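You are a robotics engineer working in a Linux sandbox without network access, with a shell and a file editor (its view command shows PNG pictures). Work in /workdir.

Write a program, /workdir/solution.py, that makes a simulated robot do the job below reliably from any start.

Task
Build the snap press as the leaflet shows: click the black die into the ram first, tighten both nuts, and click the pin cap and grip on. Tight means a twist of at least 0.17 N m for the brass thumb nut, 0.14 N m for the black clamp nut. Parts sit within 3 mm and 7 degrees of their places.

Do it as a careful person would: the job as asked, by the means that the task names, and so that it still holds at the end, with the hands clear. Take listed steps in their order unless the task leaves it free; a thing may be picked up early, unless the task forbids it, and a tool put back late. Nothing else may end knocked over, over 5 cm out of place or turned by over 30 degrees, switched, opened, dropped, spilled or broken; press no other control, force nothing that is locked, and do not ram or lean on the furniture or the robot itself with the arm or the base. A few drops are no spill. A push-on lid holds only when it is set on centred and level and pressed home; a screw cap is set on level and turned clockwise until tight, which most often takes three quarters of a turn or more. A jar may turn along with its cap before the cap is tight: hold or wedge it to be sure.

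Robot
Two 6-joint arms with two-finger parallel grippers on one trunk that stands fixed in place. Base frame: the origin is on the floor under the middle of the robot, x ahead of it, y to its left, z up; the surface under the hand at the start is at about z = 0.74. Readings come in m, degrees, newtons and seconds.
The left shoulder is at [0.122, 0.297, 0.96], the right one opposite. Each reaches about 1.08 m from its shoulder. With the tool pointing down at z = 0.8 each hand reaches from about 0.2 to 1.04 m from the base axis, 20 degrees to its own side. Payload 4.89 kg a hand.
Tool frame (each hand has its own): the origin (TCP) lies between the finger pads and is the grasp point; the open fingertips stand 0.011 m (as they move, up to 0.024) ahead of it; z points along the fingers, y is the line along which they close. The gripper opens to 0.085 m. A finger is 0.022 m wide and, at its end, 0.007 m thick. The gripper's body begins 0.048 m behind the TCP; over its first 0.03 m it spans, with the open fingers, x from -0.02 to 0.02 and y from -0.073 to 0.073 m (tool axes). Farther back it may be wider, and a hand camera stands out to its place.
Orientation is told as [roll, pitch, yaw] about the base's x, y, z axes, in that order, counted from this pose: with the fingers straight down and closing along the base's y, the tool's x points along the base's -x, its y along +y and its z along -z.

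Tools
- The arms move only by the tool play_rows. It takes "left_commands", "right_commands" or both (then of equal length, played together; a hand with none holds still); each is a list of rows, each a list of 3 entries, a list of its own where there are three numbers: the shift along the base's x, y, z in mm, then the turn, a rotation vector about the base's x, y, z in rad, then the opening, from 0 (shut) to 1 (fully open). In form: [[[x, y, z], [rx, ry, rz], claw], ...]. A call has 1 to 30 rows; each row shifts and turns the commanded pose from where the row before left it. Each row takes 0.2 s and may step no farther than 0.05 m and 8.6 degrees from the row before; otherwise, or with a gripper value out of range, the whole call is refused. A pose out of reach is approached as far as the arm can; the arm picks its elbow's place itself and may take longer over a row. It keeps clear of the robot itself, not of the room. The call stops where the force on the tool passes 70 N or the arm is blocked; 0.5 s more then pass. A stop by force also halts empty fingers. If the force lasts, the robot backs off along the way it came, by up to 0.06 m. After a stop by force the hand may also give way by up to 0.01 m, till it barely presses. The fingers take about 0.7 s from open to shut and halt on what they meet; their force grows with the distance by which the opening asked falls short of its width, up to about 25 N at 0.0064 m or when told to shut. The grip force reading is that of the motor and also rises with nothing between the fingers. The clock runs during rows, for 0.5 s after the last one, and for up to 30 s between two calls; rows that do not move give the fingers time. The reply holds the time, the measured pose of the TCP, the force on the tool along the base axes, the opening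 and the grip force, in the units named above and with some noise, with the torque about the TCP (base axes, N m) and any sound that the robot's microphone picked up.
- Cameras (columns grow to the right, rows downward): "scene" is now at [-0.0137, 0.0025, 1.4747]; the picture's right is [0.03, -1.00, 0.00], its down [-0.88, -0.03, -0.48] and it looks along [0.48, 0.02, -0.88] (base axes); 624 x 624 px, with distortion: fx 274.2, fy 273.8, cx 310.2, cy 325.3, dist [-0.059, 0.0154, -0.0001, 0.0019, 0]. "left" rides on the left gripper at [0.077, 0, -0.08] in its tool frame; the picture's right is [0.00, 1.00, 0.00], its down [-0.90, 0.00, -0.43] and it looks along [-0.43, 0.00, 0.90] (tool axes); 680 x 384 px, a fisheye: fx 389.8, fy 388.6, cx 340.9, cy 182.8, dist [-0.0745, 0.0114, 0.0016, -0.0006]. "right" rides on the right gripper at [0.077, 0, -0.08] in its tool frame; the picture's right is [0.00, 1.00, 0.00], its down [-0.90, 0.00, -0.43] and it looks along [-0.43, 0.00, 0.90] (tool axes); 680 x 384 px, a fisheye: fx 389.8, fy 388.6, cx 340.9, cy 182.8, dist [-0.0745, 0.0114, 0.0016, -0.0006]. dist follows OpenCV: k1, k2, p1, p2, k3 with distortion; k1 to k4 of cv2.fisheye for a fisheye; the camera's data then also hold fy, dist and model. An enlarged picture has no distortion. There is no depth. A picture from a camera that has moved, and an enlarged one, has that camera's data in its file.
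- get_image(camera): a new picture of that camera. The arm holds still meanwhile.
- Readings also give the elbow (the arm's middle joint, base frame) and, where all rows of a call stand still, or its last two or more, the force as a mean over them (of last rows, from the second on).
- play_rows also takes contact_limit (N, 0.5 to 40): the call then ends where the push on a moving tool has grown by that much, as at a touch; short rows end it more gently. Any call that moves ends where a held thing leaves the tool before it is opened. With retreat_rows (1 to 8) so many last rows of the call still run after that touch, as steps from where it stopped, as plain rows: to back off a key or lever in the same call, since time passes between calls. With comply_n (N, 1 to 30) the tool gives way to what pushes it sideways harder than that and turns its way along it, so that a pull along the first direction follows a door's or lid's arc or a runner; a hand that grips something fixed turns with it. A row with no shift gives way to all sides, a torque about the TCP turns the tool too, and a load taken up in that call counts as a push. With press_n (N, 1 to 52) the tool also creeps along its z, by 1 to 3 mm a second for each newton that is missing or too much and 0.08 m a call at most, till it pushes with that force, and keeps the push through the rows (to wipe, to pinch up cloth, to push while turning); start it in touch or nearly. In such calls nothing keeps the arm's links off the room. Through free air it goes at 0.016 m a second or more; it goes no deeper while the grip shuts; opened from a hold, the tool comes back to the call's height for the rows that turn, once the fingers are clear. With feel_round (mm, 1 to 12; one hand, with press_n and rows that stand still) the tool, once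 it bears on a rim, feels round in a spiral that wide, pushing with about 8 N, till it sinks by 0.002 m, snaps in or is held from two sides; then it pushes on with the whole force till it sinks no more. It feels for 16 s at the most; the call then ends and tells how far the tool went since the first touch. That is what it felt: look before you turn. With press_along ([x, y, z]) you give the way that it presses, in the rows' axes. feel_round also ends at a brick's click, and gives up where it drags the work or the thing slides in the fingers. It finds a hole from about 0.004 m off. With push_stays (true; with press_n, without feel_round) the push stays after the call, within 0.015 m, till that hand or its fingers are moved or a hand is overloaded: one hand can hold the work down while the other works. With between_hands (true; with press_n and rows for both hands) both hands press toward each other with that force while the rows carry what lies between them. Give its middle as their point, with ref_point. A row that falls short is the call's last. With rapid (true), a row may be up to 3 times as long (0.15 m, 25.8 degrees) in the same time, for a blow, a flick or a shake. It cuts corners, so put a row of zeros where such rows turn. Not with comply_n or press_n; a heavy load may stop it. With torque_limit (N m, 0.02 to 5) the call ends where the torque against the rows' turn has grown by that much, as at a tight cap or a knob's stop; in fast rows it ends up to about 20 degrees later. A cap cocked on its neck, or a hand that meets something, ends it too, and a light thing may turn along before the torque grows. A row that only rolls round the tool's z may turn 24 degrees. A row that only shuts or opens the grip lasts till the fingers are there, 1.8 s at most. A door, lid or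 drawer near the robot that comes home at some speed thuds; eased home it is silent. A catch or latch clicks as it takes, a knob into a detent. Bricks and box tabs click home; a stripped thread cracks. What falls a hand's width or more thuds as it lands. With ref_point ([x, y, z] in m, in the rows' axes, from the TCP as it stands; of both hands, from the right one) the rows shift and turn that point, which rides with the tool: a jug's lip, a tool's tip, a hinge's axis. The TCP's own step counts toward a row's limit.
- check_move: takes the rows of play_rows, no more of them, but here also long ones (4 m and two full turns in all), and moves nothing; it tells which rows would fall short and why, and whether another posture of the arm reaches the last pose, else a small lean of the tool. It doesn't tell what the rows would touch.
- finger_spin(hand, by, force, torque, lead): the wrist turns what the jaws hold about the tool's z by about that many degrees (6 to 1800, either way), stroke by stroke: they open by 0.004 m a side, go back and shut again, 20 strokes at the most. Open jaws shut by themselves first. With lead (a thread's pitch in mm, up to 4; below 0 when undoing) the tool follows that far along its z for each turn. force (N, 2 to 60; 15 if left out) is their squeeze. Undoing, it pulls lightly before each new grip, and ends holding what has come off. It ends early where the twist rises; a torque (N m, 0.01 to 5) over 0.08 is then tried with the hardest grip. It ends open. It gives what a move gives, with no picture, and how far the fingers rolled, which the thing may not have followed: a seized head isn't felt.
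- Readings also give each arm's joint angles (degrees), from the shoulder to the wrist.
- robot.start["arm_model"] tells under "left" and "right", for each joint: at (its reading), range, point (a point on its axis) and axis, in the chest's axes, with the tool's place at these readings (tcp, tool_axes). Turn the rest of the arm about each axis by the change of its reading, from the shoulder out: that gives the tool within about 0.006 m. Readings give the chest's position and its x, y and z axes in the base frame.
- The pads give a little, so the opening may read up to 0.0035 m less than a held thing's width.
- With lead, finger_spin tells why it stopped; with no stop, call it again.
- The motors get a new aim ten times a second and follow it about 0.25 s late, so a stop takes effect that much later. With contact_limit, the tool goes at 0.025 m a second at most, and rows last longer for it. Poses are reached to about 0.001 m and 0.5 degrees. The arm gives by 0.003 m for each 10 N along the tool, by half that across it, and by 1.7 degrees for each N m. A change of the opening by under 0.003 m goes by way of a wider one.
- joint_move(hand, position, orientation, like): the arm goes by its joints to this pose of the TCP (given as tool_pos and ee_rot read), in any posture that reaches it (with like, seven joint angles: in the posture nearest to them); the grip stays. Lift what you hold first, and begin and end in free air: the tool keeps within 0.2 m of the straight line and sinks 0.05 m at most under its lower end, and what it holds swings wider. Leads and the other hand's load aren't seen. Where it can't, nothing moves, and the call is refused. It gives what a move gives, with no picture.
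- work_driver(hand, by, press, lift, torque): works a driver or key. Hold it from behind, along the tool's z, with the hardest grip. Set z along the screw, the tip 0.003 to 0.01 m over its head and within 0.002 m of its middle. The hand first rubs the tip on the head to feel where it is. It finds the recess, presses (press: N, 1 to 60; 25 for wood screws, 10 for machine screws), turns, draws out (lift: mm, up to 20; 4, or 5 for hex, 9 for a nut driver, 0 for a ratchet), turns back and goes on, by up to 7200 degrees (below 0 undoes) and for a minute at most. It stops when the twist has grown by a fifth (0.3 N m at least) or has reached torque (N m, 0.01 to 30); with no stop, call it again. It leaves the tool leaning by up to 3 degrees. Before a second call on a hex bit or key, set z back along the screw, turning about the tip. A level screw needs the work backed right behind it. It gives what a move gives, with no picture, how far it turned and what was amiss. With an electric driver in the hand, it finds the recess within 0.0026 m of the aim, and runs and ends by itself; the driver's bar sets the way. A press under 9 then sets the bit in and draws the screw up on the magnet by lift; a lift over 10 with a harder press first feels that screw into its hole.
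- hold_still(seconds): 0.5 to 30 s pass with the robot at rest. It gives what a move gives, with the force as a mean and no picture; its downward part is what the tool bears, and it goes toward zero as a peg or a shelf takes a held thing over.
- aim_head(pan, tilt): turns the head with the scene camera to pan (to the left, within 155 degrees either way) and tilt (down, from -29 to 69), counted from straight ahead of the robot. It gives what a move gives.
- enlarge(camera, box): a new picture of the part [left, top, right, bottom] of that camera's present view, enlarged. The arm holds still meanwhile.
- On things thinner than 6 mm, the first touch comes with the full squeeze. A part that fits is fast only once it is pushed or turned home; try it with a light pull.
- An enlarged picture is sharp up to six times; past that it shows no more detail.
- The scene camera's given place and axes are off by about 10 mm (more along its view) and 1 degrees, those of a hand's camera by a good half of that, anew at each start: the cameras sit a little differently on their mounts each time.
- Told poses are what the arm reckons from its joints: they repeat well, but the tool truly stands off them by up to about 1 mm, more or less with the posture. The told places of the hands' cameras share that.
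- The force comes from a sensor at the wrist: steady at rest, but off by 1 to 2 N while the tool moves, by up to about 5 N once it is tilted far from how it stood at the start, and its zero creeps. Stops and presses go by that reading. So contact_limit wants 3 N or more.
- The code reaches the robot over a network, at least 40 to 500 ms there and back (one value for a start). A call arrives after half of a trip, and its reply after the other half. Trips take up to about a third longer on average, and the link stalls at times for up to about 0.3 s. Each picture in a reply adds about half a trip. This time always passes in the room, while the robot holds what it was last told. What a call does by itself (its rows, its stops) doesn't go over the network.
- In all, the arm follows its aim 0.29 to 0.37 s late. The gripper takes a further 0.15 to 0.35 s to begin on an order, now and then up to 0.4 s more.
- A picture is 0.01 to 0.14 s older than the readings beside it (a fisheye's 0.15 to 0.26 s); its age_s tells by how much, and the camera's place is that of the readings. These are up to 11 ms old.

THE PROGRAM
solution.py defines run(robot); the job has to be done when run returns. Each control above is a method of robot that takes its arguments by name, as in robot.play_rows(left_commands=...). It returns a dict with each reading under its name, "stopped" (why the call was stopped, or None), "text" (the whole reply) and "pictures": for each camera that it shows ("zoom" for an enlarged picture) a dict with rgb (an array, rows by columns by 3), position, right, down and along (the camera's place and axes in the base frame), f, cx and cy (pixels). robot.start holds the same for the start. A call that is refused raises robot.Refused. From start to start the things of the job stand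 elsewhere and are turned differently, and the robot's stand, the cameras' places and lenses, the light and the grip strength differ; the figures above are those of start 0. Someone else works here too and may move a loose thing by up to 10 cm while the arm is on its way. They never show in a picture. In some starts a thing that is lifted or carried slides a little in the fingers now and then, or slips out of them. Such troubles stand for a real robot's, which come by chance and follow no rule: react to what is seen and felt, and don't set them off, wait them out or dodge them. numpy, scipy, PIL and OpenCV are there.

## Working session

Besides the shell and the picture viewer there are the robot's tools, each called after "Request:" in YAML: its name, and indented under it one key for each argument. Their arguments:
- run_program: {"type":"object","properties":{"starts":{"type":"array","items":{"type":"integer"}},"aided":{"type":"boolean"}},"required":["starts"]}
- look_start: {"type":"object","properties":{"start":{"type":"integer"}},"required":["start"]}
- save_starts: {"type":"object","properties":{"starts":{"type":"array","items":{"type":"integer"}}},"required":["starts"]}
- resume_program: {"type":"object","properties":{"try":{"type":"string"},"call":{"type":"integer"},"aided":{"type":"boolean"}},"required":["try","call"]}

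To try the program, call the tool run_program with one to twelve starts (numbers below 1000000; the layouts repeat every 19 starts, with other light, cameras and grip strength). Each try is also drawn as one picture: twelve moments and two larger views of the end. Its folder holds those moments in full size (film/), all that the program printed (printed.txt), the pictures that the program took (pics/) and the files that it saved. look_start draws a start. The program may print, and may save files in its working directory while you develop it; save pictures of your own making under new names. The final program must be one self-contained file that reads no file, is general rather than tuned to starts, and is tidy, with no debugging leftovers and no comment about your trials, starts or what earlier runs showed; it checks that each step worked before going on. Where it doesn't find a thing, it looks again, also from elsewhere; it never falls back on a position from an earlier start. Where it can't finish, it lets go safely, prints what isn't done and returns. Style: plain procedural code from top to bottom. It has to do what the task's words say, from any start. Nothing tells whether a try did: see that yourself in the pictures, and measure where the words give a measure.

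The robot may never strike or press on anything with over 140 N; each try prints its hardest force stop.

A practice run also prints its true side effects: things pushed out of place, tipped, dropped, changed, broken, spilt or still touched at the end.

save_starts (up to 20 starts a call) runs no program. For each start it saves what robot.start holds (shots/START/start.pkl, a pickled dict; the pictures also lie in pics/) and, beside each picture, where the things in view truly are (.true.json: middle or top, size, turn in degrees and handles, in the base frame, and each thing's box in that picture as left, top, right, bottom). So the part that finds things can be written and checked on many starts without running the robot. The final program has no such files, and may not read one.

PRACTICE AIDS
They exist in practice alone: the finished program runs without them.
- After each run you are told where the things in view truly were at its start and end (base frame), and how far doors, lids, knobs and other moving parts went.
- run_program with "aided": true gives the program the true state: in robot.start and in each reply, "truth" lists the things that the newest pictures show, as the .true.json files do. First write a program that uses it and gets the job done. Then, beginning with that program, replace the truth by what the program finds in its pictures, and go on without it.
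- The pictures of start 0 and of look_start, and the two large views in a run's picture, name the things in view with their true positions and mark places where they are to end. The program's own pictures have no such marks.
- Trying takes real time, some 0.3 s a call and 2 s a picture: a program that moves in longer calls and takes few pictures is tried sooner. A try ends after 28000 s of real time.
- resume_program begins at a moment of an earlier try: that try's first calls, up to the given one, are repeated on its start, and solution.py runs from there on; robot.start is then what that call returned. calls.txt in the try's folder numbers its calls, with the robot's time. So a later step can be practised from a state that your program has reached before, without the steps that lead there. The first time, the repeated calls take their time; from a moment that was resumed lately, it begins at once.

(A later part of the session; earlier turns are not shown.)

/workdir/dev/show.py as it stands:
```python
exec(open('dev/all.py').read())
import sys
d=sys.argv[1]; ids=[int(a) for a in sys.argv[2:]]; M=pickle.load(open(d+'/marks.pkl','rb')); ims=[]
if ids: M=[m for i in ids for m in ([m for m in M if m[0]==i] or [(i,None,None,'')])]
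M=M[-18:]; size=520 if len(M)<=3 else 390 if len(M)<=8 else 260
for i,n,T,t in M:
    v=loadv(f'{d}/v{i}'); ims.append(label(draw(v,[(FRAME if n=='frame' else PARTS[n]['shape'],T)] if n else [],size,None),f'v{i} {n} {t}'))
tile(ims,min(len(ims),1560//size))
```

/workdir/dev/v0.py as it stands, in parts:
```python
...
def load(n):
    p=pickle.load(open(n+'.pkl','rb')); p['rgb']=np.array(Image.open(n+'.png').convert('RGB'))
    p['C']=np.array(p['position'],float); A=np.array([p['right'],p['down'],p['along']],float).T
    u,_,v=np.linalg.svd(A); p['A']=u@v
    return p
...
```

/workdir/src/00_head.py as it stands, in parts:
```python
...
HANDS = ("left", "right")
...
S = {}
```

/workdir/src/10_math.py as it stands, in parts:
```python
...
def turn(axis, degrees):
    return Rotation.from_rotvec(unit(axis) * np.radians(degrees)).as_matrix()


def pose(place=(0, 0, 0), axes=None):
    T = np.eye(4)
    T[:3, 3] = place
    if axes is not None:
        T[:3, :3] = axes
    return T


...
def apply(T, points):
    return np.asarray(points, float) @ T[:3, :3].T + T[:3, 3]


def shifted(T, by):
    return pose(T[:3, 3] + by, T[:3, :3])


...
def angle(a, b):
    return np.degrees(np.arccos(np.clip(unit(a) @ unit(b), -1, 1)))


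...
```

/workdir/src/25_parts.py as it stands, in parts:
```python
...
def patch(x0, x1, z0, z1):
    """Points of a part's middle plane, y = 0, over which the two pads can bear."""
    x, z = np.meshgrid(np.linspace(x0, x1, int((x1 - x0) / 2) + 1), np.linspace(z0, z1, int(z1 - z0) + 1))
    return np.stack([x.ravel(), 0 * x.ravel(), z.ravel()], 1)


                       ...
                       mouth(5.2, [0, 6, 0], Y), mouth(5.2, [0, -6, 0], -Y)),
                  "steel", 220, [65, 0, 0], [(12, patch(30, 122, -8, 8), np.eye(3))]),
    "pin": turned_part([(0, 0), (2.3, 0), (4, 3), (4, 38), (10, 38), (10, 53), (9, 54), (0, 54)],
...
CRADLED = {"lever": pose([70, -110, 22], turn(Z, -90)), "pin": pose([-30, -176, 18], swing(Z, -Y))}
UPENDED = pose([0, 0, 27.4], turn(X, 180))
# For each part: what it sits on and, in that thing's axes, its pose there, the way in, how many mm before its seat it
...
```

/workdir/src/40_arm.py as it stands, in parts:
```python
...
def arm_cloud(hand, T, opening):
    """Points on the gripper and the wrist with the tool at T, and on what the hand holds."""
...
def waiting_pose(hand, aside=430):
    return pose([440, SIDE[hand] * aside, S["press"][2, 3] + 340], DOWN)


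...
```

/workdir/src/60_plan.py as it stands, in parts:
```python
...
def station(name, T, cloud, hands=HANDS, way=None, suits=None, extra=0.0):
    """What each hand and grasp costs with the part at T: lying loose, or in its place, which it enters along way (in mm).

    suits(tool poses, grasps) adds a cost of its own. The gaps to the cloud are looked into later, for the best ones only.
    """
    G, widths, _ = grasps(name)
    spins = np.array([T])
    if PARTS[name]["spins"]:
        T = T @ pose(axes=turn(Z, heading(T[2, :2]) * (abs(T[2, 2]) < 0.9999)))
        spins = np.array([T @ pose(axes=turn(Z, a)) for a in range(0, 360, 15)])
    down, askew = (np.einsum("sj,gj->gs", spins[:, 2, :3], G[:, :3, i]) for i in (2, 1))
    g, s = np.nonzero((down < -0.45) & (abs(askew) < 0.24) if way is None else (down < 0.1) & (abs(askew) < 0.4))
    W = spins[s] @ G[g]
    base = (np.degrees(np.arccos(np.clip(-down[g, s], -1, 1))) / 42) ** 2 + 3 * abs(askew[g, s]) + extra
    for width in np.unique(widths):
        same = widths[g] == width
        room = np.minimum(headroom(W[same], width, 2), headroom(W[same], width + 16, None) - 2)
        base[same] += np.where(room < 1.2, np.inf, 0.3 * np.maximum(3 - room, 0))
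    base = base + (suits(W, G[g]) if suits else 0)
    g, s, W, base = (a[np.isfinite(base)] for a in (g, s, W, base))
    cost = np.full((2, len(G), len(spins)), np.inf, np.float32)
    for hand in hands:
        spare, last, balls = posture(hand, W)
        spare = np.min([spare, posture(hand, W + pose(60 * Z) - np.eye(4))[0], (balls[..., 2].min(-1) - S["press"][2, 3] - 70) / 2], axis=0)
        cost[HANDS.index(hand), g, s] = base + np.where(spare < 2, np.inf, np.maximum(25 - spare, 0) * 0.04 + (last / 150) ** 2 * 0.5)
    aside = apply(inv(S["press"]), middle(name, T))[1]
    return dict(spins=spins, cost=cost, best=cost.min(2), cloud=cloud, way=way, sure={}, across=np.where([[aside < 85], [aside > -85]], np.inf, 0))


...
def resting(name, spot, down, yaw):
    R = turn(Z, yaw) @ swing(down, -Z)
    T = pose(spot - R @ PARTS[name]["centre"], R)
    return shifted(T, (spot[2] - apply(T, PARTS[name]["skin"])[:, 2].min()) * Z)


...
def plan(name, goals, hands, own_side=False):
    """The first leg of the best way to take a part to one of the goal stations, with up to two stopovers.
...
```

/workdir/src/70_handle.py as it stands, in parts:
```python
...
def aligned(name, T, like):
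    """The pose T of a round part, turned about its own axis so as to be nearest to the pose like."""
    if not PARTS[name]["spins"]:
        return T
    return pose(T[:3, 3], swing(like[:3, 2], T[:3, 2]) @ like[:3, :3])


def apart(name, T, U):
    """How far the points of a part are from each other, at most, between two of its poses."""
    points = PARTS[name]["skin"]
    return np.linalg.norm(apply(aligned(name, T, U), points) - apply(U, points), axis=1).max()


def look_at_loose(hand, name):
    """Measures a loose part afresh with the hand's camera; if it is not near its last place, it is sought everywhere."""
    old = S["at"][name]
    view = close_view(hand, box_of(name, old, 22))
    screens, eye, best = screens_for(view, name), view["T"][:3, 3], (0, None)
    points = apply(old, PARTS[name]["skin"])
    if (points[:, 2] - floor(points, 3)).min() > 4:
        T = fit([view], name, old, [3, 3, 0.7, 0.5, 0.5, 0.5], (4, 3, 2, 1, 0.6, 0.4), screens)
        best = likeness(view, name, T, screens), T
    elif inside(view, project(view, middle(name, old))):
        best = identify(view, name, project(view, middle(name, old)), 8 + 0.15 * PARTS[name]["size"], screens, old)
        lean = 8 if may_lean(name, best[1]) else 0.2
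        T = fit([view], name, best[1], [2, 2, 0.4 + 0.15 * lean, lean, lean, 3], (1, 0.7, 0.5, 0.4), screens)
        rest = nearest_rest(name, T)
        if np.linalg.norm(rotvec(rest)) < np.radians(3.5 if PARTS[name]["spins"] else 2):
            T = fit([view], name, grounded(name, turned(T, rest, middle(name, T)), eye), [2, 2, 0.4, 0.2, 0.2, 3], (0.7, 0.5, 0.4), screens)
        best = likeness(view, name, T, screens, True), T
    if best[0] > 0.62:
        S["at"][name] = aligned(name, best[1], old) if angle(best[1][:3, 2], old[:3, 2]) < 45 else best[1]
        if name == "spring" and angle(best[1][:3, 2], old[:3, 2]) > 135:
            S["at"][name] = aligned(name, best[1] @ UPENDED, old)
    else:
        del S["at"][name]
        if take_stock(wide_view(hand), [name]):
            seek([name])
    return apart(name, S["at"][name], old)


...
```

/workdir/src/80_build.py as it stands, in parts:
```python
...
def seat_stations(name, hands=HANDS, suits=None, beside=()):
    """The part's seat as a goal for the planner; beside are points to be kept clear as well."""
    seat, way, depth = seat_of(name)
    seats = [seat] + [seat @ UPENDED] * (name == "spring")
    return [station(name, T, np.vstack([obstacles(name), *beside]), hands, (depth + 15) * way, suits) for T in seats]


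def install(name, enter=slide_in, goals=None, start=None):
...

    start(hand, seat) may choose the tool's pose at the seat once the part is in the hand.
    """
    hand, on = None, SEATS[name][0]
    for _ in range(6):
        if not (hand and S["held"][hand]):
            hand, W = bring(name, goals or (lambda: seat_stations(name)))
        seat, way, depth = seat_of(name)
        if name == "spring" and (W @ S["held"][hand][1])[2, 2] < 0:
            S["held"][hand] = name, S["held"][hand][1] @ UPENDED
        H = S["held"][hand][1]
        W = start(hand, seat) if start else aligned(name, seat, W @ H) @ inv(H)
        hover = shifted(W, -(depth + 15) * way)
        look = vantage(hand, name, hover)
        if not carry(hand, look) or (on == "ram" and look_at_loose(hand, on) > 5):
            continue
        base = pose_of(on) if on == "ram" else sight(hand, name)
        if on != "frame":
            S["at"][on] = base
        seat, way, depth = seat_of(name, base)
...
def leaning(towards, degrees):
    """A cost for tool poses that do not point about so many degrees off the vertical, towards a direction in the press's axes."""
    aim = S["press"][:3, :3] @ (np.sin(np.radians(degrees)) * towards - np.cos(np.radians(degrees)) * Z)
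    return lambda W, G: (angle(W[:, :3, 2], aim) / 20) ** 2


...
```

```bash
cd /workdir && cat src/30_vision.py dev/devkit.py dev/trace.py dev/m2.py dev/last.sh dev/all.py
```

```text
# ---------------------------------------------------------------- cameras and edges

def project(view, points):
    q = (np.asarray(points, float) - view["T"][:3, 3]) @ view["T"][:3, :3]
    depth = np.maximum(q[..., 2], 1e-3)
    x, y = q[..., 0] / depth, q[..., 1] / depth
    k = view["dist"]
    if view["model"] == "fisheye":
        r = np.hypot(x, y) + 1e-12
        t = np.arctan(r)
        s = t * (1 + k[0] * t ** 2 + k[1] * t ** 4 + k[2] * t ** 6 + k[3] * t ** 8) / r
        x, y = x * s, y * s
    elif view["model"] == "radial":
        r2 = np.minimum(x * x + y * y, 4)
        s = 1 + k[0] * r2 + k[1] * r2 ** 2 + k[4] * r2 ** 3
        x, y = x * s + 2 * k[2] * x * y + k[3] * (r2 + 2 * x * x), y * s + k[2] * (r2 + 2 * y * y) + 2 * k[3] * x * y
    uv = np.stack([view["f"] * x + view["cx"], view["fy"] * y + view["cy"]], -1)
    return np.where(q[..., 2:] > 1, uv, -1e4).clip(-1e4, 1e4)


def spot_at(view, uv, height):
    """The point at that height that shows at the pixel uv of an enlarged picture."""
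    ray = view["T"][:3, :3] @ [(uv[0] - view["cx"]) / view["f"], (uv[1] - view["cy"]) / view["fy"], 1]
    return view["T"][:3, 3] + ray * (height - view["T"][2, 3]) / min(ray[2], -0.05)


def pixels_per_mm(view, point):
    ray = unit(point - view["T"][:3, 3])
    side = unit(np.cross(ray, view["T"][:3, 1]))
    return np.sqrt(abs(np.linalg.det(project(view, point + np.array([side, np.cross(ray, side)])) - project(view, point))))


def inside(view, uv, margin=0):
    h, w = view["rgb"].shape[:2]
    return (uv[..., 0] >= margin) & (uv[..., 0] <= w - 1 - margin) & (uv[..., 1] >= margin) & (uv[..., 1] <= h - 1 - margin)


def sample(image, uv):
    uv = uv.astype(np.float32)
    return cv2.remap(image, uv[..., 0], uv[..., 1], cv2.INTER_LINEAR, borderMode=cv2.BORDER_REPLICATE)


def hidden(points, eye, tri):
    """Which of the points lie behind any of the triangles, seen from the eye."""
    a, b, c = tri[:, 0] - eye, tri[:, 1] - eye, tri[:, 2] - eye
    normal = np.cross(b - a, c - a)
    reach = (normal * a).sum(1)
    front = reach < 0
    a, b, c, normal, reach = a[front], b[front], c[front], normal[front], reach[front]
    far = np.linalg.norm(points - eye, axis=1)
    ray = (points - eye) / far[:, None]
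    hit = (ray @ np.cross(a, b).T < 0) & (ray @ np.cross(b, c).T < 0) & (ray @ np.cross(c, a).T < 0)
    return (hit & ((ray @ normal.T) * (far[:, None] - 0.7) < reach)).any(1)


def outline(shape, T, view, screens=None, most=260, rough=False):
    """Indices of the shape's edge points that show in the view; screens are triangles of things in the way."""
    eye = apply(inv(T), view["T"][:3, 3])
    ray = unit(eye - shape["point"])
    f1, f2 = (ray * shape["n1"]).sum(1), (ray * shape["n2"]).sum(1)
    index = np.flatnonzero(((f1 > 0) != (f2 > 0)) | (shape["sharp"] & (f1 > 0.02)))
    index = index[np.abs((ray[index] * shape["tangent"][index]).sum(1)) < 0.97]
    index = index[inside(view, project(view, apply(T, shape["point"][index])), 4)]
    if len(index) > most:
        index = index[np.linspace(0, len(index) - 1, most).astype(int)]
    if not rough:
        index = index[~hidden(shape["point"][index], eye, shape["tri"])]
    if screens is not None and len(screens):
        index = index[~hidden(apply(T, shape["point"][index]), view["T"][:3, 3], screens)]
    return index


def across(shape, T, view, index):
    """Where edge points fall in the view, the direction across the edge there, and the pixels to a mm."""
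    points = apply(T, shape["point"][index])
    uv = project(view, points)
    along = project(view, points + 0.1 * shape["tangent"][index] @ T[:3, :3].T) - uv
    return uv, unit(along)[:, ::-1] * [-1, 1], np.percentile(np.linalg.norm(along, axis=1), 75) * 10


def silhouette(view, shape, T):
    mask = np.zeros(view["rgb"].shape[:2], np.uint8)
    for triangle in project(view, apply(T, shape["tri"])):
        if triangle.min() > -9e3:
            cv2.fillConvexPoly(mask, np.rint(triangle * 8).astype(np.int32), 1, shift=3)
    return mask


def softened(view, halvings):
    """The view's picture, evened in contrast, blurred and halved so many times."""
    levels = view["soft"]
    if not levels:
        levels.append(cv2.GaussianBlur(np.sqrt(view["rgb"].astype(np.float32) + 8), (0, 0), 0.9))
    while len(levels) <= halvings:
        levels.append(cv2.pyrDown(levels[-1]))
    return levels[halvings]


def edginess(view, uv, normal, offsets, blur, line=False):
    """How strong an edge (or a bright line) of the right direction is, at the offsets across each point."""
    halvings = int(np.clip(np.log2(max(blur, 1) * 1.33), 0, 3))
    at = (uv[:, None] + offsets[None, :, None] * normal[:, None]) / 2 ** halvings
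    tangent = normal[:, ::-1] * [-1, 1]
    read = lambda i, j: sample(softened(view, halvings), at + (i * normal + j * tangent)[:, None])
    if line:
        left, middle, right = ((read(i, -1.5) + read(i, 0) + read(i, 1.5)).sum(2) for i in (-2.2, 0, 2.2))
        return 0.3 * np.maximum(2 * middle - left - right - 0.6 * abs(left - right), 0)
    a, b, c, d = (read(i, j) for i in (0.8, -0.8) for j in (0.8, -0.8))
    return 0.8 * np.maximum(np.linalg.norm(a + b - c - d, axis=2) - np.linalg.norm(a - b + c - d, axis=2), 0)


def match(view, uv, normal, reach, scale, line):
    """For each point the best edge within about reach mm across it: its offset in pixels and a weight."""
    reach = max(reach * scale, 1.1)
    step = 0.6 if line else max(0.5, reach / 10)
    offsets = np.arange(-int(1.5 * reach / step + 2), int(1.5 * reach / step + 2) + 1) * step
    e = edginess(view, uv, normal, offsets, scale / 2.5 if line else reach / 6, line)
    mid = e[:, 1:-1]
    worth = ((mid > e[:, :-2]) & (mid >= e[:, 2:])) * mid ** 2 / (mid ** 2 + EDGE ** 2)
    best = (worth * np.sqrt(np.sqrt(mid)) * np.exp(-0.8 * (offsets[1:-1] / reach) ** 2)).argmax(1)
    rows = np.arange(len(uv))
    low, top, high = e[rows, best], e[rows, best + 1], e[rows, best + 2]
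    fine = np.clip(0.5 * (low - high) / np.minimum(low - 2 * top + high, -1e-6), -0.5, 0.5)
    return offsets[best + 1] + fine * step, worth[rows, best]


def adjust(staged, spread, reaches, x=None, most=260):
    """The numbers x, likely within their spreads, that lay the edges of staged(x) on those in the pictures.

    staged(x) is a list of (view, shape, pose, screens). The edges are sought within each reach in turn.
    """
    spread = np.array(spread, float)
    x = np.zeros(len(spread)) if x is None else x
    for reach in reaches:
        probes = [staged(x + 1e-3 * e) for e in np.diag(spread)]
        slopes, gaps, weights = [np.zeros((0, len(x)))], [[]], [[]]
        for k, (view, shape, T, screens) in enumerate(staged(x)):
            index = outline(shape, T, view, screens, most)
            if len(index) > 3:
                uv, normal, scale = across(shape, T, view, index)
                gap, weight = match(view, uv, normal, reach, scale, "line" in shape)
                moved = np.array([project(p[k][0], apply(p[k][2], shape["point"][index])) for p in probes])
                slopes.append(((moved - uv) * normal).sum(2).T * 1e3 / scale)
                gaps.append(gap / scale)
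                weights.append(weight)
        J, gap, weight = np.vstack(slopes), np.concatenate(gaps), np.concatenate(weights) / max(0.5, reach / 2) ** 2
        step = np.zeros(len(x))
        for width in (1, 0.7, 0.5, 0.4, 0.4):
            w = weight / (1 + ((gap - J @ step) / (width * reach)) ** 2) ** 2
            step = np.linalg.solve(J.T @ (J * w[:, None]) + np.eye(len(x)), J.T @ (w * gap) - x / spread)
        x = x + step * spread
    return x


def support(view, shape, T, screens=None, within=0.3):
    """For each edge point in sight, from 0 to 1, how surely the picture shows an edge there."""
    index = outline(shape, T, view, screens, 400)
    if len(index) < 4:
        return np.zeros(1)
    uv, normal, scale = across(shape, T, view, index)
    gap, weight = match(view, uv, normal, 2 * within, scale, "line" in shape)
    return weight * np.exp(-0.5 * (gap / max(within * scale, 0.7)) ** 2)


def plan_view(views, low, high, scale):
    """One picture, straight down from the camera that took the views, of a rectangle in the press's axes."""
    P, eye = S["press"], apply(inv(S["press"]), views[0]["T"][:3, 3])
    y, x = np.meshgrid(np.arange(high[1], low[1], -1 / scale), np.arange(high[0], low[0], -1 / scale))
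    ground = apply(P, np.stack([x, y, 0 * x], -1))
    rgb, best = np.zeros(x.shape + (3,), np.uint8), np.full(x.shape, -1.0)
    for view in views:
        uv = project(view, ground)
        worth = np.where(inside(view, uv, 1), np.minimum(uv, np.array(view["rgb"].shape[1::-1]) - uv).min(2) * view["f"] ** 2, -2)
        rgb[worth > best] = sample(view["rgb"], uv)[worth > best]
        best = np.maximum(best, worth)
    return dict(camera=views[0]["camera"], rgb=rgb, soft=[], model=None, dist=None, T=P @ pose(eye, np.array([-Y, -X, -Z]).T),
                f=scale * eye[2], fy=scale * eye[2], cx=scale * (high[1] - eye[1]), cy=scale * (high[0] - eye[0]))


def cropped(view, uv, half, zoom):
    """The square of the view within half pixels of uv, scaled by zoom."""
    size, corner = int(2 * half * zoom) + 1, np.asarray(uv) - half
    rgb = cv2.getRectSubPix(view["rgb"], (2 * int(half) + 9,) * 2, (float(uv[0]), float(uv[1])))
    rgb = cv2.GaussianBlur(rgb, (0, 0), 0.4 / zoom) if zoom < 0.8 else rgb
    start = (int(half) + 4 - half) * zoom
    rgb = cv2.warpAffine(rgb, np.array([[zoom, 0, -start], [0, zoom, -start]]), (size, size))
    return dict(view, rgb=rgb, soft=[], f=view["f"] * zoom, fy=view["fy"] * zoom,
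                cx=(view["cx"] - corner[0]) * zoom, cy=(view["cy"] - corner[1]) * zoom)


def hue(view, colour):
    """From 0 to 1 for each pixel, how much it has the colour of that name; the green of the board sets the white."""
    rgb = cv2.GaussianBlur(view["rgb"].astype(np.float32), (0, 0), 0.8) * (MAT / S["mat"][view["camera"]]).astype(np.float32)
    r, g, b = np.moveaxis(np.log(rgb + 6), 2, 0)
    red, blue, light = r - g, b - g, g - np.log(MAT[1] + 6)
    ramp = lambda v, low, high: ((v - low) / (high - low)).clip(0, 1)
    neutral = ramp(blue, -0.19, -0.11) * ramp(blue, 0.16, 0.09) * ramp(red, -0.16, -0.09) * ramp(red, 0.2, 0.12)
    if colour == "ground":
        return ramp(blue, -0.55, -0.45) * ramp(blue, -0.08, -0.15) * ramp(abs(red), 0.4, 0.32) * ramp(light, -1.1, -0.8)
    if colour == "steel":
        return neutral * ramp(light, -1.1, -0.8)
    if colour == "black":
        return np.maximum(neutral * ramp(light, -0.2, -0.45), ramp(light, -0.9, -1.2) * ramp(abs(blue), 0.5, 0.35) * ramp(blue, 0.25, 0.1) * ramp(red, 0.5, 0.3))
    if colour == "blue":
        return ramp(blue, 0.05, 0.16) * ramp(red, -0.05, -0.2)
    if colour == "red":
        return ramp(red, 0.5, 0.8)
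    return ramp(blue, -0.47, -0.65) * ramp(red, 0.8, 0.6)


def scan(view, shape, colour, points, poses, middle, size, window):
    """For each pose, how well the shape fits at best when it is slid in the picture by up to window mm, and that slide."""
    scale = pixels_per_mm(view, middle)
    zoom = min(26 / size / scale, 1.5)
    small = cropped(view, project(view, middle), (1.6 * size + window) * scale + 4, zoom)
    picture = np.sqrt(small["rgb"].astype(np.float32) + 8)
    du, dv = (cv2.Sobel(picture, -1, *d) / 4 for d in ((1, 0), (0, 1)))
    e = np.array([np.linalg.norm(du * np.cos(a) + dv * np.sin(a), axis=2) for a in np.arange(8) * np.pi / 8])
    e = np.maximum(e - np.roll(e, 4, 0), 0) ** 2
    maps = [cv2.GaussianBlur(cv2.dilate(m / (m + 0.5), np.ones((3, 3))), (0, 0), 0.7) for m in e] + [hue(small, colour)]
    maps, side = np.array(maps, np.float32).ravel(), len(picture)
    steps = np.arange(-int(window * scale * zoom / 2), int(window * scale * zoom / 2) + 1) * 2
    slides = np.stack(np.meshgrid(steps, steps), -1).reshape(-1, 2)
    found = []
    for T in poses:
        index = outline(shape, T, small, most=90, rough=True)
        if len(index) > 5:
            uv, normal, _ = across(shape, T, small, index)
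            way = np.rint(np.arctan2(normal[:, 1], normal[:, 0]) * 8 / np.pi).astype(int) % 8
            body = np.unique(np.rint(project(small, apply(T, points)) / 5).astype(int) @ [5, 5 * side]) + 8 * side ** 2
            edge, body = (maps.take(at[:, None] + slides @ [1, side], mode="clip") for at in (np.rint(uv).astype(int) @ [1, side] + way * side ** 2, body))
            score = edge.mean(0) + (0.15 if colour == "steel" else 0.5) * (body - 0.5).sum(0) / np.sqrt(50 * len(body))
            found.append((score.max(), T, slides[score.argmax()] / zoom))
    return sorted(found, key=lambda f: -f[0])

# ======================= development helpers
import pickle, time, os
from PIL import Image
np.set_printoptions(precision=2, suppress=True, linewidth=200)
TRUE={"brass die":"brass die","edge guide":"edge guide","head":"press head","spring":"return spring","ram":"ram","lever":"press lever","pin":"pivot pin","thumb nut":"brass thumb nut","clamp nut":"black clamp nut","black die":"black die","grip":"lever grip","cap":"pin cap"}
def keep(name,view):
    pickle.dump({k:v for k,v in view.items() if k not in('soft','rgb')},open(name+'.pkl','wb')); Image.fromarray(view['rgb']).save(name+'.png',compress_level=1); return view
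def loadv(name):
    v=pickle.load(open(name+'.pkl','rb')); v['rgb']=np.array(Image.open(name+'.png').convert('RGB')); v['soft']=[]; return v
def dump(name): pickle.dump(dict({k:v for k,v in S.items() if k not in('robot','reading')},grasps={},reading={k:v for k,v in S.get('reading',{}).items() if k not in('pictures',)}),open(name+'.state','wb'))
def truth_world(truth):
    T={t['name']:t for t in truth}
    S['press']=pose(np.array(T['press frame']['centre'])*1000*[1,1,0]+[0,0,749.3])
    t=T['snap press leaflet']; S['leaflets']=[(pose(np.array(t['centre'])*1000*[1,1,0]+[0,0,740],turn(Z,t['yaw']+90))@pose([-96.5,0,0]))]
    return T
def draw(view,items,size=480,crop=None,rot=True):
    im=view['rgb'].copy(); uvs=[]
    for shape,T,*sc in items:
        i=outline(shape,T,view,sc[0] if sc else None,most=700); uvs.append(project(view,apply(T,shape['point'][i])))
    lo=np.zeros(2); w=max(im.shape)
    if crop and uvs and len(uvs[0]): uv=uvs[0]; c=(uv.max(0)+uv.min(0))/2; w=np.ptp(uv,axis=0).max()*crop+10; lo=c-w/2
    k=size/w
    if k<0.7: im=cv2.GaussianBlur(im,(0,0),0.4/k)
    im=cv2.warpAffine(im,np.array([[k,0,-lo[0]*k],[0,k,-lo[1]*k]]),(size,size if crop else int(im.shape[0]*k)),flags=cv2.INTER_CUBIC)
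    for uv,col in zip(uvs,[(255,0,255),(0,255,255),(255,128,0)]*9):
        for u in (uv-lo)*k: cv2.circle(im,(int(u[0]*16),int(u[1]*16)),10,col,-1,cv2.LINE_AA,4)
    return np.ascontiguousarray(im[::-1,::-1] if rot and view['camera']!='scene' else im)
def label(im,text):
    for k,t in enumerate(text.split('\n')):
        cv2.putText(im,t,(3,13+14*k),0,0.42,(0,0,0),3); cv2.putText(im,t,(3,13+14*k),0,0.42,(255,255,255),1)
    return im
def tile(ims,cols,name='pics/a.png'):
    h=max(i.shape[0] for i in ims); w=max(i.shape[1] for i in ims); rows=-(-len(ims)//cols)
    W=np.zeros((h*rows,w*cols,3),np.uint8)
    for k,i in enumerate(ims): W[h*(k//cols):h*(k//cols)+i.shape[0],w*(k%cols):w*(k%cols)+i.shape[1]]=i
    Image.fromarray(W).save(name)
# ---- tracing
LOG=dict(calls=0,views=0,marks=[],verbose=False)
_order,_close_view,_plan,_likeness,_look_in_hand,_look_at_loose=order,close_view,plan,likeness,look_in_hand,look_at_loose
def say(*a): print(*a,flush=True); open('log.txt','a').write(' '.join(str(x) for x in a)+'\n')
def note(*a): open('log.txt','a').write(f"  [{LOG['calls']} {S['reading']['clock']:.0f}s] "+' '.join(str(x) for x in a)+'\n')
def local(T): return apply(inv(S['press']),T[:3,3])
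def order(name,**k):
    LOG['calls']+=1
    r=_order(name,**k)
    if name=='check_move' and 'fall short' in r['text']: note('check_move',r['text'][-230:].replace('\n',' '))
    if name not in('enlarge','get_image','check_move','aim_head') and (r['stopped'] or r.get('heard') or (set(k)-{'left_commands','right_commands','torque_limit','seconds'} and k.get('contact_limit')!=7)):
        h=LOG['hand']=k.get('hand') or ('left' if 'left_commands' in k else 'right' if 'right_commands' in k else LOG.get('hand','right'))
        note(name,h,{a:b for a,b in k.items() if 'commands' not in a and a!='hand'},'at',local(tool(h)),'F',force_on(h),'M',np.array(r[h+'_torque']),'op %.1f'%opening_of(h),
             {a:str(b)[:50 if a=='stopped' else 200] for a,b in r.items() if b and not a.startswith(('left','right','chest','head','stopped ')) and a not in('text','pictures','truth','clock')})
    return r
def close_view(*a,**k):
    v=_close_view(*a,**k); LOG['views']+=1; v['id']=LOG['views']; keep(f"v{v['id']}",v); LOG['view']=v; return v
def mark(name,T,text=''):
    LOG['marks'].append((LOG['view']['id'],name,T,text)); pickle.dump(LOG['marks'],open('marks.pkl','wb'))
def plan(name,*a):
    t=time.time(); r=_plan(name,*a); note('plan',name,S['last plan'],'%.1fs'%(time.time()-t)); return r
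def look_in_hand(h):
    n,H=S['held'][h]; ok=_look_in_hand(h)
    if ok:
        v=LOG['view']; H2=S['held'][h][1]; l=_likeness(v,n,v['tool']@H2,finger_mesh(h,v['tool']))
        note('in hand',n,'v%d'%v['id'],'l %.2f'%l,'mid',middle(n,H2),'d',middle(n,H2)-middle(n,H),np.degrees(rotvec(H2[:3,:3]@H[:3,:3].T)),'op %.1f'%opening_of(h),'Fz %.1f'%force_on(h)[2],'tool',(inv(tool(h))@v['tool'])[:3,3]); mark(n,v['tool']@H2,'held %.2f'%l)
    else: say('LOST',n,opening_of(h))
    return ok
def look_at_loose(h,n):
    old=S['at'][n]; d=_look_at_loose(h,n); v=LOG['view']; T=S['at'][n]; l=_likeness(v,n,T,screens_for(v,n))
    note('loose',n,'v%d'%v['id'],'l %.2f'%l,'moved %.1f'%d,middle(n,T)-middle(n,old),'at',local(T),'tilt %.1f'%angle(T[:3,2],Z)); mark(n,T,'loose %.2f'%l); return d
def checkpoint(name):
    order('hold_still',seconds=0.5); S['log']=(LOG['calls'],LOG['views']); dump(name); say('==',name,'call',LOG['calls'],'t %.0f'%S['reading']['clock'])
def restore(robot,path):
    S.clear(); S.update(pickle.load(open(path,'rb'))); S.update(robot=robot,reading=robot.start); LOG['calls'],LOG['views']=S['log']; S.setdefault('idle',{})

_play=play
def play(hand,path,*a,**k):
    r=_play(hand,path,*a,**k)
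    if LOG['verbose']: note('play',hand,'off',tool(hand)[:3,3]-path[-1][:3,3],np.degrees(rotvec(tool(hand)[:3,:3]@path[-1][:3,:3].T)),'F',force_on(hand),'op %.1f'%opening_of(hand))
    return r
_sight,_slide_in,_vantage=sight,slide_in,vantage
def vantage(h,n,hover):
    T=_vantage(h,n,hover); note('vantage',n,(T-hover)[:3,3],'tool z',hover[:3,2],'x',hover[:3,0]); return T
def sight(h,n):
    on=SEATS[n][0]; old=pose_of(on); T=_sight(h,n); v=LOG['view']; s=support(v,PARTS[on]['shape'],T,screens_for(v,on))
    note('sight',on,'v%d'%v['id'],'s %.2f n %d'%(s.mean(),len(s)),'d seat',(seat_of(n,T)[0]-seat_of(n,old)[0])[:3,3],np.degrees(rotvec(T[:3,:3]@old[:3,:3].T))); mark(on,T,'sight %.2f'%s.mean()); return T
def slide_in(h,seat,*a,**k):
    r=_slide_in(h,seat,*a,**k); n,H=S['held'][h]; note('slid',n,r,'off',(tool(h)@H-seat)[:3,3],'origin',local(tool(h)@H),'load',force_on(h)-S['idle'][h]); return r
install.__defaults__=(slide_in,None,None)
_is_fast,_confirm,_nip_up,_line_up_eye,_fit=is_fast,confirm,nip_up,line_up_eye,fit
def is_fast(h,way,load):
    r=_is_fast(h,way,load); note('fast',r); return r
def confirm(h,n):
    seat=seat_of(n)[0]; old=S['at'][n]; k=LOG['views']+1
    try: _confirm(h,n)
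    finally:
        v=loadv('v%d'%k); T=S['at'].get(n,old); s=support(v,PARTS[n]['shape'],T,screens_for(v,n),0.5); LOG['view']=v
        note('confirm',n,'v%d'%k,'s %.2f n %d'%(s.mean(),len(s)),local(T),'off seat',middle(n,T)-middle(n,seat),'tilt %.1f'%angle(T[:3,2],seat[:3,2]),'yaw %.1f'%wrap(heading(T[:3,0])-heading(seat[:3,0]))); mark(n,T,'confirm')
def nip_up(h,*a):
    LOG['quiet']=True; r=_nip_up(h,*a); LOG['quiet']=False; note('nip',a,'%.3f'%r,'origin',local(tool(h)@S['held'][h][1])); return r
def fit(views,n,T,*a,**k):
    U=_fit(views,n,T,*a,**k)
    if LOG.get('fits'): note('  fit',n,'v%d'%views[0]['id'],local(U),'d',(U-T)[:3,3],np.degrees(rotvec(U[:3,:3]@T[:3,:3].T))); mark(n,U,'fit')
    return U
def line_up_eye():
    LOG['fits']=True
    try: _line_up_eye()
    finally: LOG['fits']=False
def shot(h,n,T=None):
    T=S['at'][n] if T is None else T; v=close_view(h,box_of(n,T,12)); sc=screens_for(v,n); U=fit([v],n,T,[1.5,1.5,1.5,2,2,2],(3,2,1.4,1,.7,.5),sc)
    note('shot',n,'v%d'%v['id'],'l %.2f'%_likeness(v,n,U,sc),local(U),'d',(U-T)[:3,3],np.degrees(rotvec(U[:3,:3]@T[:3,:3].T))); mark(n,U,'shot'); return U
def stereo(hand,names,at=(-20,0,120),dist=230,ways=((-80,50),(-30,45),(0,20))):
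    views=[]
    for yaw,slant in ways:
        if travel(hand,viewpoint(hand,apply(S['press'],at),dist,SIDE[hand]*yaw,slant)):
            views.append(close_view(hand,np.vstack([box_of(n,S['at'][n],5) for n in names])))
            for n in names:
                v=views[-1]; T=fit([v],n,S['at'][n],[1.5,1.5,1.5,2,2,2],(3,2,1.4,1,.7,.5),screens_for(v,n)); note('  one',n,local(T),np.degrees(rotvec(T[:3,:3]@seat_of(n)[0][:3,:3].T))); mark(n,T,'stereo')
    for n in names:
        T0=S['at'][n]; c=pose(middle(n,T0)); moved=lambda x:nudged(c,x)@inv(c)@T0
        T=moved(adjust(lambda x:[(v,PARTS[n]['shape'],moved(x),screens_for(v,n)) for v in views],[2,2,2,.03,.03,.03],(3,2,1.4,1,.7,.5)))
        note('stereo',n,local(T),np.degrees(rotvec(T[:3,:3]@seat_of(n)[0][:3,:3].T))); S['at'][n]=T
def run(robot):
    restore(robot,'/workdir/runs/019_start12/cap staged.state')
    hinge_lever(); checkpoint('pin in')
    click_cap(); checkpoint('cap on')
    park('left'); set_claw('right',85); stereo('right',['head','lever','pin']); checkpoint('hinged')
    click_grip(); checkpoint('grip on'); park('right'); set_claw('left',85); stereo('left',['lever','grip','cap'],at=(-100,0,150),dist=300)
#!/bin/bash
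# last.sh [n lines]: the log of the newest run, and its overlays in pics/a.png
cd /workdir; d=$(ls -d runs/* | tail -1); echo $d; tail -${1:-200} $d/log.txt | cut -c1-${2:-300}; python3 dev/show.py $d
import glob as _g
for _f in sorted(_g.glob('/workdir/src/*.py'))+['/workdir/dev/devkit.py']: exec(compile(open(_f).read(),_f,'exec'))
```

```bash
cd /workdir && ls runs | tail -8; dev/last.sh 40 260; ls runs/022_start12 | head -50
```

```text
015_start12
016_start12
017_start12
018_start12
019_start12
020_start12
021_start12
022_start12
runs/022_start12
  [251 473s] plan pin (3.1, [('right', 5), ('right', 15)]) 0.5s
  [251 473s] plan cap (8.3, [('right', 0), ('right', 0), ('left', 45), ('left', 45)]) 1.3s
  [254 479s] loose cap v63 l 1.28 moved 0.6 [0.57 0.22 0.09] at [-107.32 -377.79    0.09] tilt 0.0
  [259 486s] in hand cap v64 l 1.28 mid [ 0.05 -0.03 18.44] d [-0.39 -0.03 -0.16] [-0.02 -0.8   0.01] op 19.6 Fz -1.0 tool [-0.13 -0.24 -0.23]
  [263 498s] in hand cap v65 l 1.27 mid [-0.8  -0.06 17.65] d [-0.85 -0.03 -0.79] [-0.03 -0.51 -0.  ] op 19.6 Fz -0.7 tool [-0.39  0.1  -0.01]
  [265 502s] play_rows right {'contact_limit': 3} at [-12.33 297.52  25.4 ] F [ 0.8 -0.5  2.2] M [0.06 0.14 0.02] op 19.6 {}
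  [268 505s] loose cap v66 l 1.25 moved 1.7 [-0.66 -1.    1.17] at [-12.55 296.78   0.11] tilt 0.0
  [268 505s] plan cap (4.2, [('left', 45), ('left', 45)]) 0.2s
  [268 505s] plan lever (3.8, [('left', 0), ('left', 1)]) 4.0s
  [275 529s] loose lever v67 l 1.22 moved 1.1 [ 0.6   0.12 -0.64] at [  70.67 -109.88   21.16] tilt 0.2
  [280 536s] in hand lever v68 l 1.15 mid [-32.45  -0.11  25.95] d [-0.75 -0.11  0.21] [-0.01 -0.75  0.04] op 12.0 Fz -2.1 tool [ 0.03 -0.91  0.11]
  [280 536s] vantage lever [69.98 45.03 34.89] tool z [ 0.01 -0.   -1.  ] x [-1.   -0.   -0.01]
  [282 539s] play_rows left {} at [  64.14 -194.59  217.7 ] F [ 0.5 -0.5 -0.1] M [0.06 0.06 0.  ] op 2.9 {'stopped': 'stopped in row 9 (left hand): the held thing left '}
LOST lever 2.9
calls.txt
film
film.png
log.txt
marks.pkl
pics
printed.txt
solution.py
v63.pkl
v63.png
v64.pkl
v64.png
v65.pkl
v65.png
v66.pkl
v66.png
v67.pkl
v67.png
v68.pkl
v68.png
v69.pkl
v69.png
v70.pkl
v70.png
v71.pkl
v71.png
v72.pkl
v72.png
v73.pkl
v73.png
v74.pkl
v74.png
v75.pkl
v75.png
v76.pkl
v76.png
```

```bash
cd /workdir && cat runs/022_start12/printed.txt | tail -20; tail -15 runs/022_start12/calls.txt | cut -c1-250
```

```text
  File "solution.py", line 1972, in run
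    hinge_lever(); checkpoint('pin in')
    ~~~~~~~~~~~^^
  File "solution.py", line 1831, in hinge_lever
    S["busy"] = install("lever", probe_in, lambda: seat_stations("lever", ["left"], leaning(X, 20), room))
                ~~~~~~~^^^^^^^^^^^^^^^^^^^^^^^^^^^^^^^^^^^^^^^^^^^^^^^^^^^^^^^^^^^^^^^^^^^^^^^^^^^^^^^^^^^
  File "solution.py", line 1663, in install
    hand, W = bring(name, goals or (lambda: seat_stations(name)))
              ~~~~~^^^^^^^^^^^^^^^^^^^^^^^^^^^^^^^^^^^^^^^^^^^^^^
  File "solution.py", line 1524, in bring
    hand, g, W, then, last = plan(name, goals(), [hand for hand in HANDS if hand != S["busy"]], bool(S["busy"]) or not pick)
                             ~~~~^^^^^^^^^^^^^^^^^^^^^^^^^^^^^^^^^^^^^^^^^^^^^^^^^^^^^^^^^^^^^^^^^^^^^^^^^^^^^^^^^^^^^^^^^^^
  File "solution.py", line 1907, in plan
    t=time.time(); r=_plan(name,*a); note('plan',name,S['last plan'],'%.1fs'%(time.time()-t)); return r
                     ~~~~~^^^^^^^^^
  File "solution.py", line 1347, in plan
    raise RuntimeError(f"no hand can take the {name} to its place")
RuntimeError: no hand can take the lever to its place
279 536.1 s play_rows
280 536.2 s enlarge
281 536.8 s check_move
282 539.2 s play_rows
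283 539.3 s check_move
284 546.1 s play_rows
285 547.6 s play_rows
286 547.7 s enlarge
287 547.9 s enlarge
288 548.1 s enlarge
289 548.3 s enlarge
290 548.5 s enlarge
291 548.7 s enlarge
292 548.9 s enlarge
293 549.1 s enlarge
```

View /workdir/runs/022_start12/film.png

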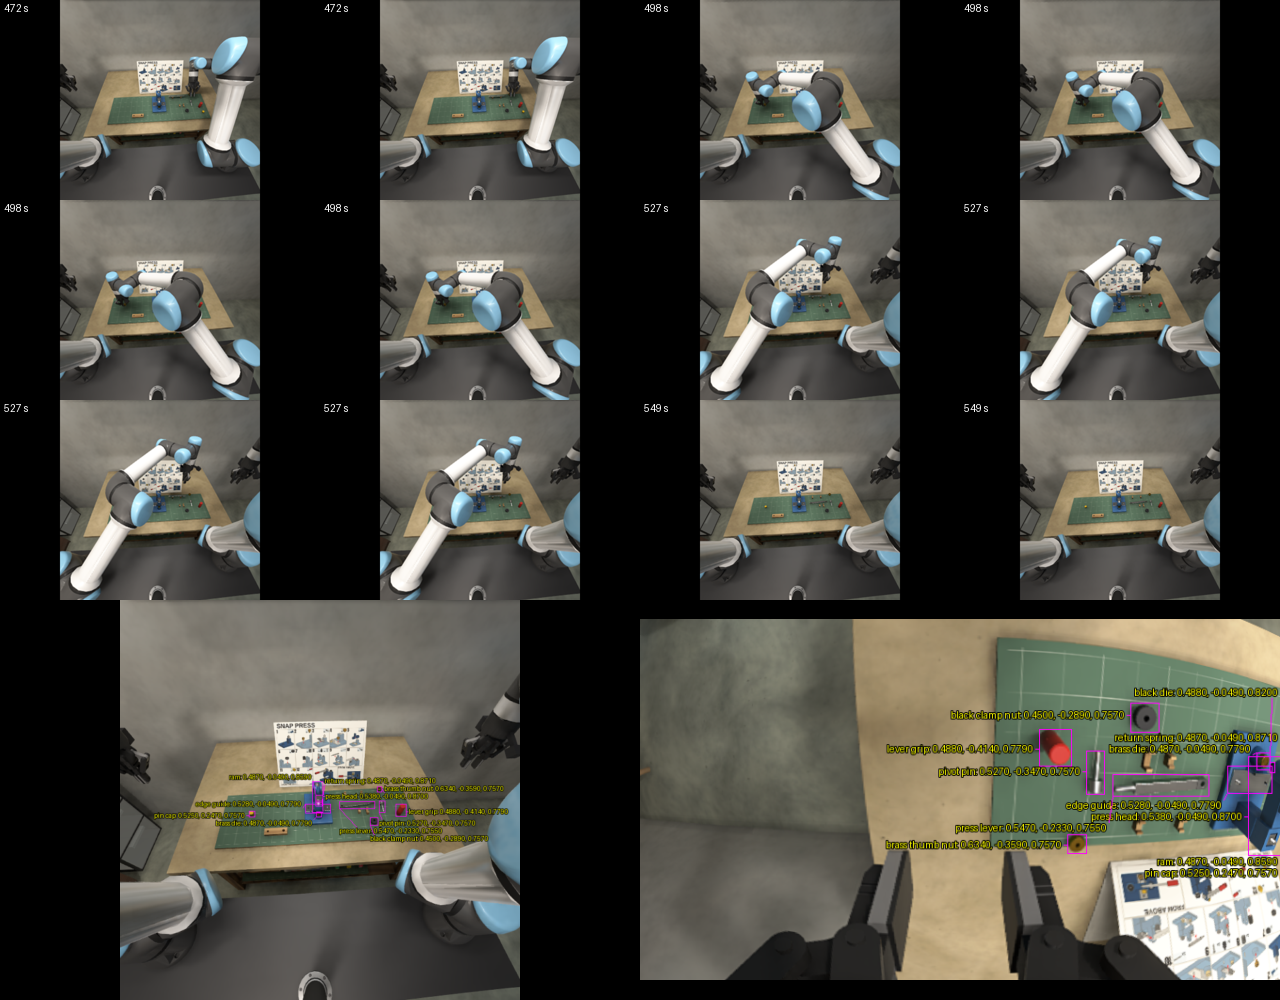

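```bash
cd /workdir && python3 - <<'E'
import re
def sub(f,a,b,n=1):
    s=open(f).read(); assert s.count(a)>=1,(f,a); open(f,'w').write(s.replace(a,b) if n==0 else s.replace(a,b,n))
sub('src/25_parts.py','''[(12, patch(30, 122, -8, 8), np.eye(3))]),''','''[(12, patch(30, 122, -8, 8), np.eye(3)), (16, patch(30, 122, -6, 6), turn(X, 90))]),''')
sub('src/25_parts.py','''UPENDED = pose([0, 0, 27.4], turn(X, 180))''','''EITHER_WAY_UP = {"spring": pose([0, 0, 27.4], turn(X, 180)), "lever": pose(axes=turn(X, 180))}''')
sub('src/60_plan.py','''(down < 0.1) & (abs(askew) < 0.4))''','''(down < 0.1) & ((abs(askew) < 0.4) | (name == "lever")))''')
sub('src/70_handle.py','''        S["at"][name] = aligned(name, best[1], old) if angle(best[1][:3, 2], old[:3, 2]) < 45 else best[1]
        if name == "spring" and angle(best[1][:3, 2], old[:3, 2]) > 135:
            S["at"][name] = aligned(name, best[1] @ UPENDED, old)
''','''        T = best[1] @ upending(name, best[1], old)
        S["at"][name] = aligned(name, T, old) if angle(T[:3, 2], old[:3, 2]) < 45 else T
''')
sub('src/70_handle.py','''def apart(name, T, U):''','''def upending(name, T, like):
    """For a part that is the same either way up, the change that brings its pose T nearest to the pose like."""
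    return EITHER_WAY_UP[name] if name in EITHER_WAY_UP and T[:3, 2] @ like[:3, 2] < 0 else np.eye(4)


def apart(name, T, U):''')
sub('src/80_build.py','''    seats = [seat] + [seat @ UPENDED] * (name == "spring")''','''    seats = [seat, seat @ EITHER_WAY_UP[name]] if name in EITHER_WAY_UP else [seat]''')
sub('src/80_build.py','''        if name == "spring" and (W @ S["held"][hand][1])[2, 2] < 0:
            S["held"][hand] = name, S["held"][hand][1] @ UPENDED
        H = S["held"][hand][1]
''','''        H = S["held"][hand][1] @ upending(name, W @ S["held"][hand][1], seat)
        S["held"][hand] = name, H
''')
E
cat dev/w1.py; cat > dev/w2.py <<'E'
exec(open('/workdir/dev/all.py').read())
S.update(pickle.load(open('/workdir/runs/019_start12/cap staged.state','rb'))); S.setdefault('idle',{})
S['reading']['left_tool_pos']=list(waiting_pose('left')[:3,3]/1000)
for yaw in (-69,-90,0,30,100,180):
  for spot in ([20,-180,0],[-60,260,0]):
    S['at']['lever']=resting('lever',apply(S['press'],spot),Y,yaw)
    pin_goals = lambda: seat_stations("pin", ["right"], leaning(Y, 40))
    W=plan('pin',pin_goals(),HANDS,True)[3]
    room = [arm_cloud("right", shifted(W, -back * S["press"][:3, 1]), 45) for back in (0, 50)]
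    t=time.time()
    try:
        r=plan('lever',seat_stations("lever", ["left"], leaning(X, 20), room),HANDS); print(yaw,spot,S['last plan'],r[3][:3,:3].T.round(2).tolist(),time.time()-t)
    except RuntimeError as e: print(yaw,spot,e,time.time()-t)
E
python3 dev/w2.py
```

```text
exec(open('dev/all.py').read())
S.update(pickle.load(open('runs/019_start12/cap staged.state','rb')))
S['aim']['right']=waiting_pose('right',520); S['reading']['right_tool_pos']=S['aim']['right'][:3,3]/1000; S['reading']['right_ee_rot']=[0,0,0]
_,_,_,W,_=plan('pin',seat_stations('pin',['right'],leaning(Y,40)),HANDS)
room=[arm_cloud('right',shifted(W,-d*S['press'][:3,1]),45) for d in (0,50)]
h,g,W,then,last=plan('lever',seat_stations('lever',['left'],leaning(X,20),room),HANDS)
print(W,then,grasps('lever')[0][g]); S['claw'][h]=26
print(tool('left'))
for T in (W,backed(W,70)): print(posture(h,T)[:2],clearance(h,T,26,obstacles(hand='right')),clearance(h,T,26,obstacles()))
for k,p in zip(range(3),routes(h,backed(W,HOVER),obstacles(hand='right'))): print(len(p),max(T[2,3] for T in p))
-69 [20, -180, 0] (12.8, [('right', 45), ('right', 45), ('left', 60), ('left', 31)]) [[-0.61, -0.35, -0.71], [-0.5, 0.87, 0.0], [0.61, 0.35, -0.71]] 2.570399761199951
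-69 [-60, 260, 0] (12.9, [('left', 45), ('left', 45), ('left', 60), ('left', 31)]) [[-0.35, 0.61, -0.71], [0.87, 0.5, 0.0], [0.35, -0.61, -0.71]] 1.3440327644348145
-90 [20, -180, 0] (13.0, [('right', 45), ('right', 45), ('left', 60), ('left', 31)]) [[-0.61, -0.35, -0.71], [-0.5, 0.87, 0.0], [0.61, 0.35, -0.71]] 1.236825942993164
-90 [-60, 260, 0] (12.9, [('left', 45), ('left', 45), ('left', 60), ('left', 31)]) [[-0.35, 0.61, -0.71], [0.87, 0.5, 0.0], [0.35, -0.61, -0.71]] 1.4063551425933838
0 [20, -180, 0] (13.0, [('right', 30), ('right', 60), ('left', 60), ('left', 31)]) [[-0.43, -0.25, -0.87], [-0.5, 0.87, 0.0], [0.75, 0.43, -0.5]] 1.2494351863861084
0 [-60, 260, 0] (12.8, [('left', 45), ('left', 45), ('left', 60), ('left', 31)]) [[-0.35, 0.61, -0.71], [0.87, 0.5, 0.0], [0.35, -0.61, -0.71]] 1.3887882232666016
30 [20, -180, 0] (13.0, [('right', 30), ('right', 60), ('left', 60), ('left', 31)]) [[-0.43, -0.25, -0.87], [-0.5, 0.87, 0.0], [0.75, 0.43, -0.5]] 1.3749051094055176
30 [-60, 260, 0] (12.9, [('left', 45), ('left', 45), ('left', 60), ('left', 31)]) [[-0.35, 0.61, -0.71], [0.87, 0.5, 0.0], [0.35, -0.61, -0.71]] 1.3970835208892822
100 [20, -180, 0] (13.1, [('right', 30), ('right', 60), ('left', 60), ('left', 31)]) [[-0.43, -0.25, -0.87], [-0.5, 0.87, 0.0], [0.75, 0.43, -0.5]] 1.3683102130889893
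100 [-60, 260, 0] (13.0, [('right', 30), ('right', 60), ('left', 60), ('left', 31)]) [[-0.43, -0.25, -0.87], [-0.5, 0.87, 0.0], [0.75, 0.43, -0.5]] 1.3114745616912842
180 [20, -180, 0] (13.0, [('right', 45), ('right', 45), ('left', 60), ('left', 31)]) [[-0.61, 0.35, 0.71], [0.5, 0.87, 0.0], [-0.61, 0.35, -0.71]] 1.4666969776153564
180 [-60, 260, 0] (12.8, [('right', 45), ('right', 45), ('left', 60), ('left', 31)]) [[-0.61, 0.35, 0.71], [0.5, 0.87, 0.0], [-0.61, 0.35, -0.71]] 1.3158483505249023
```

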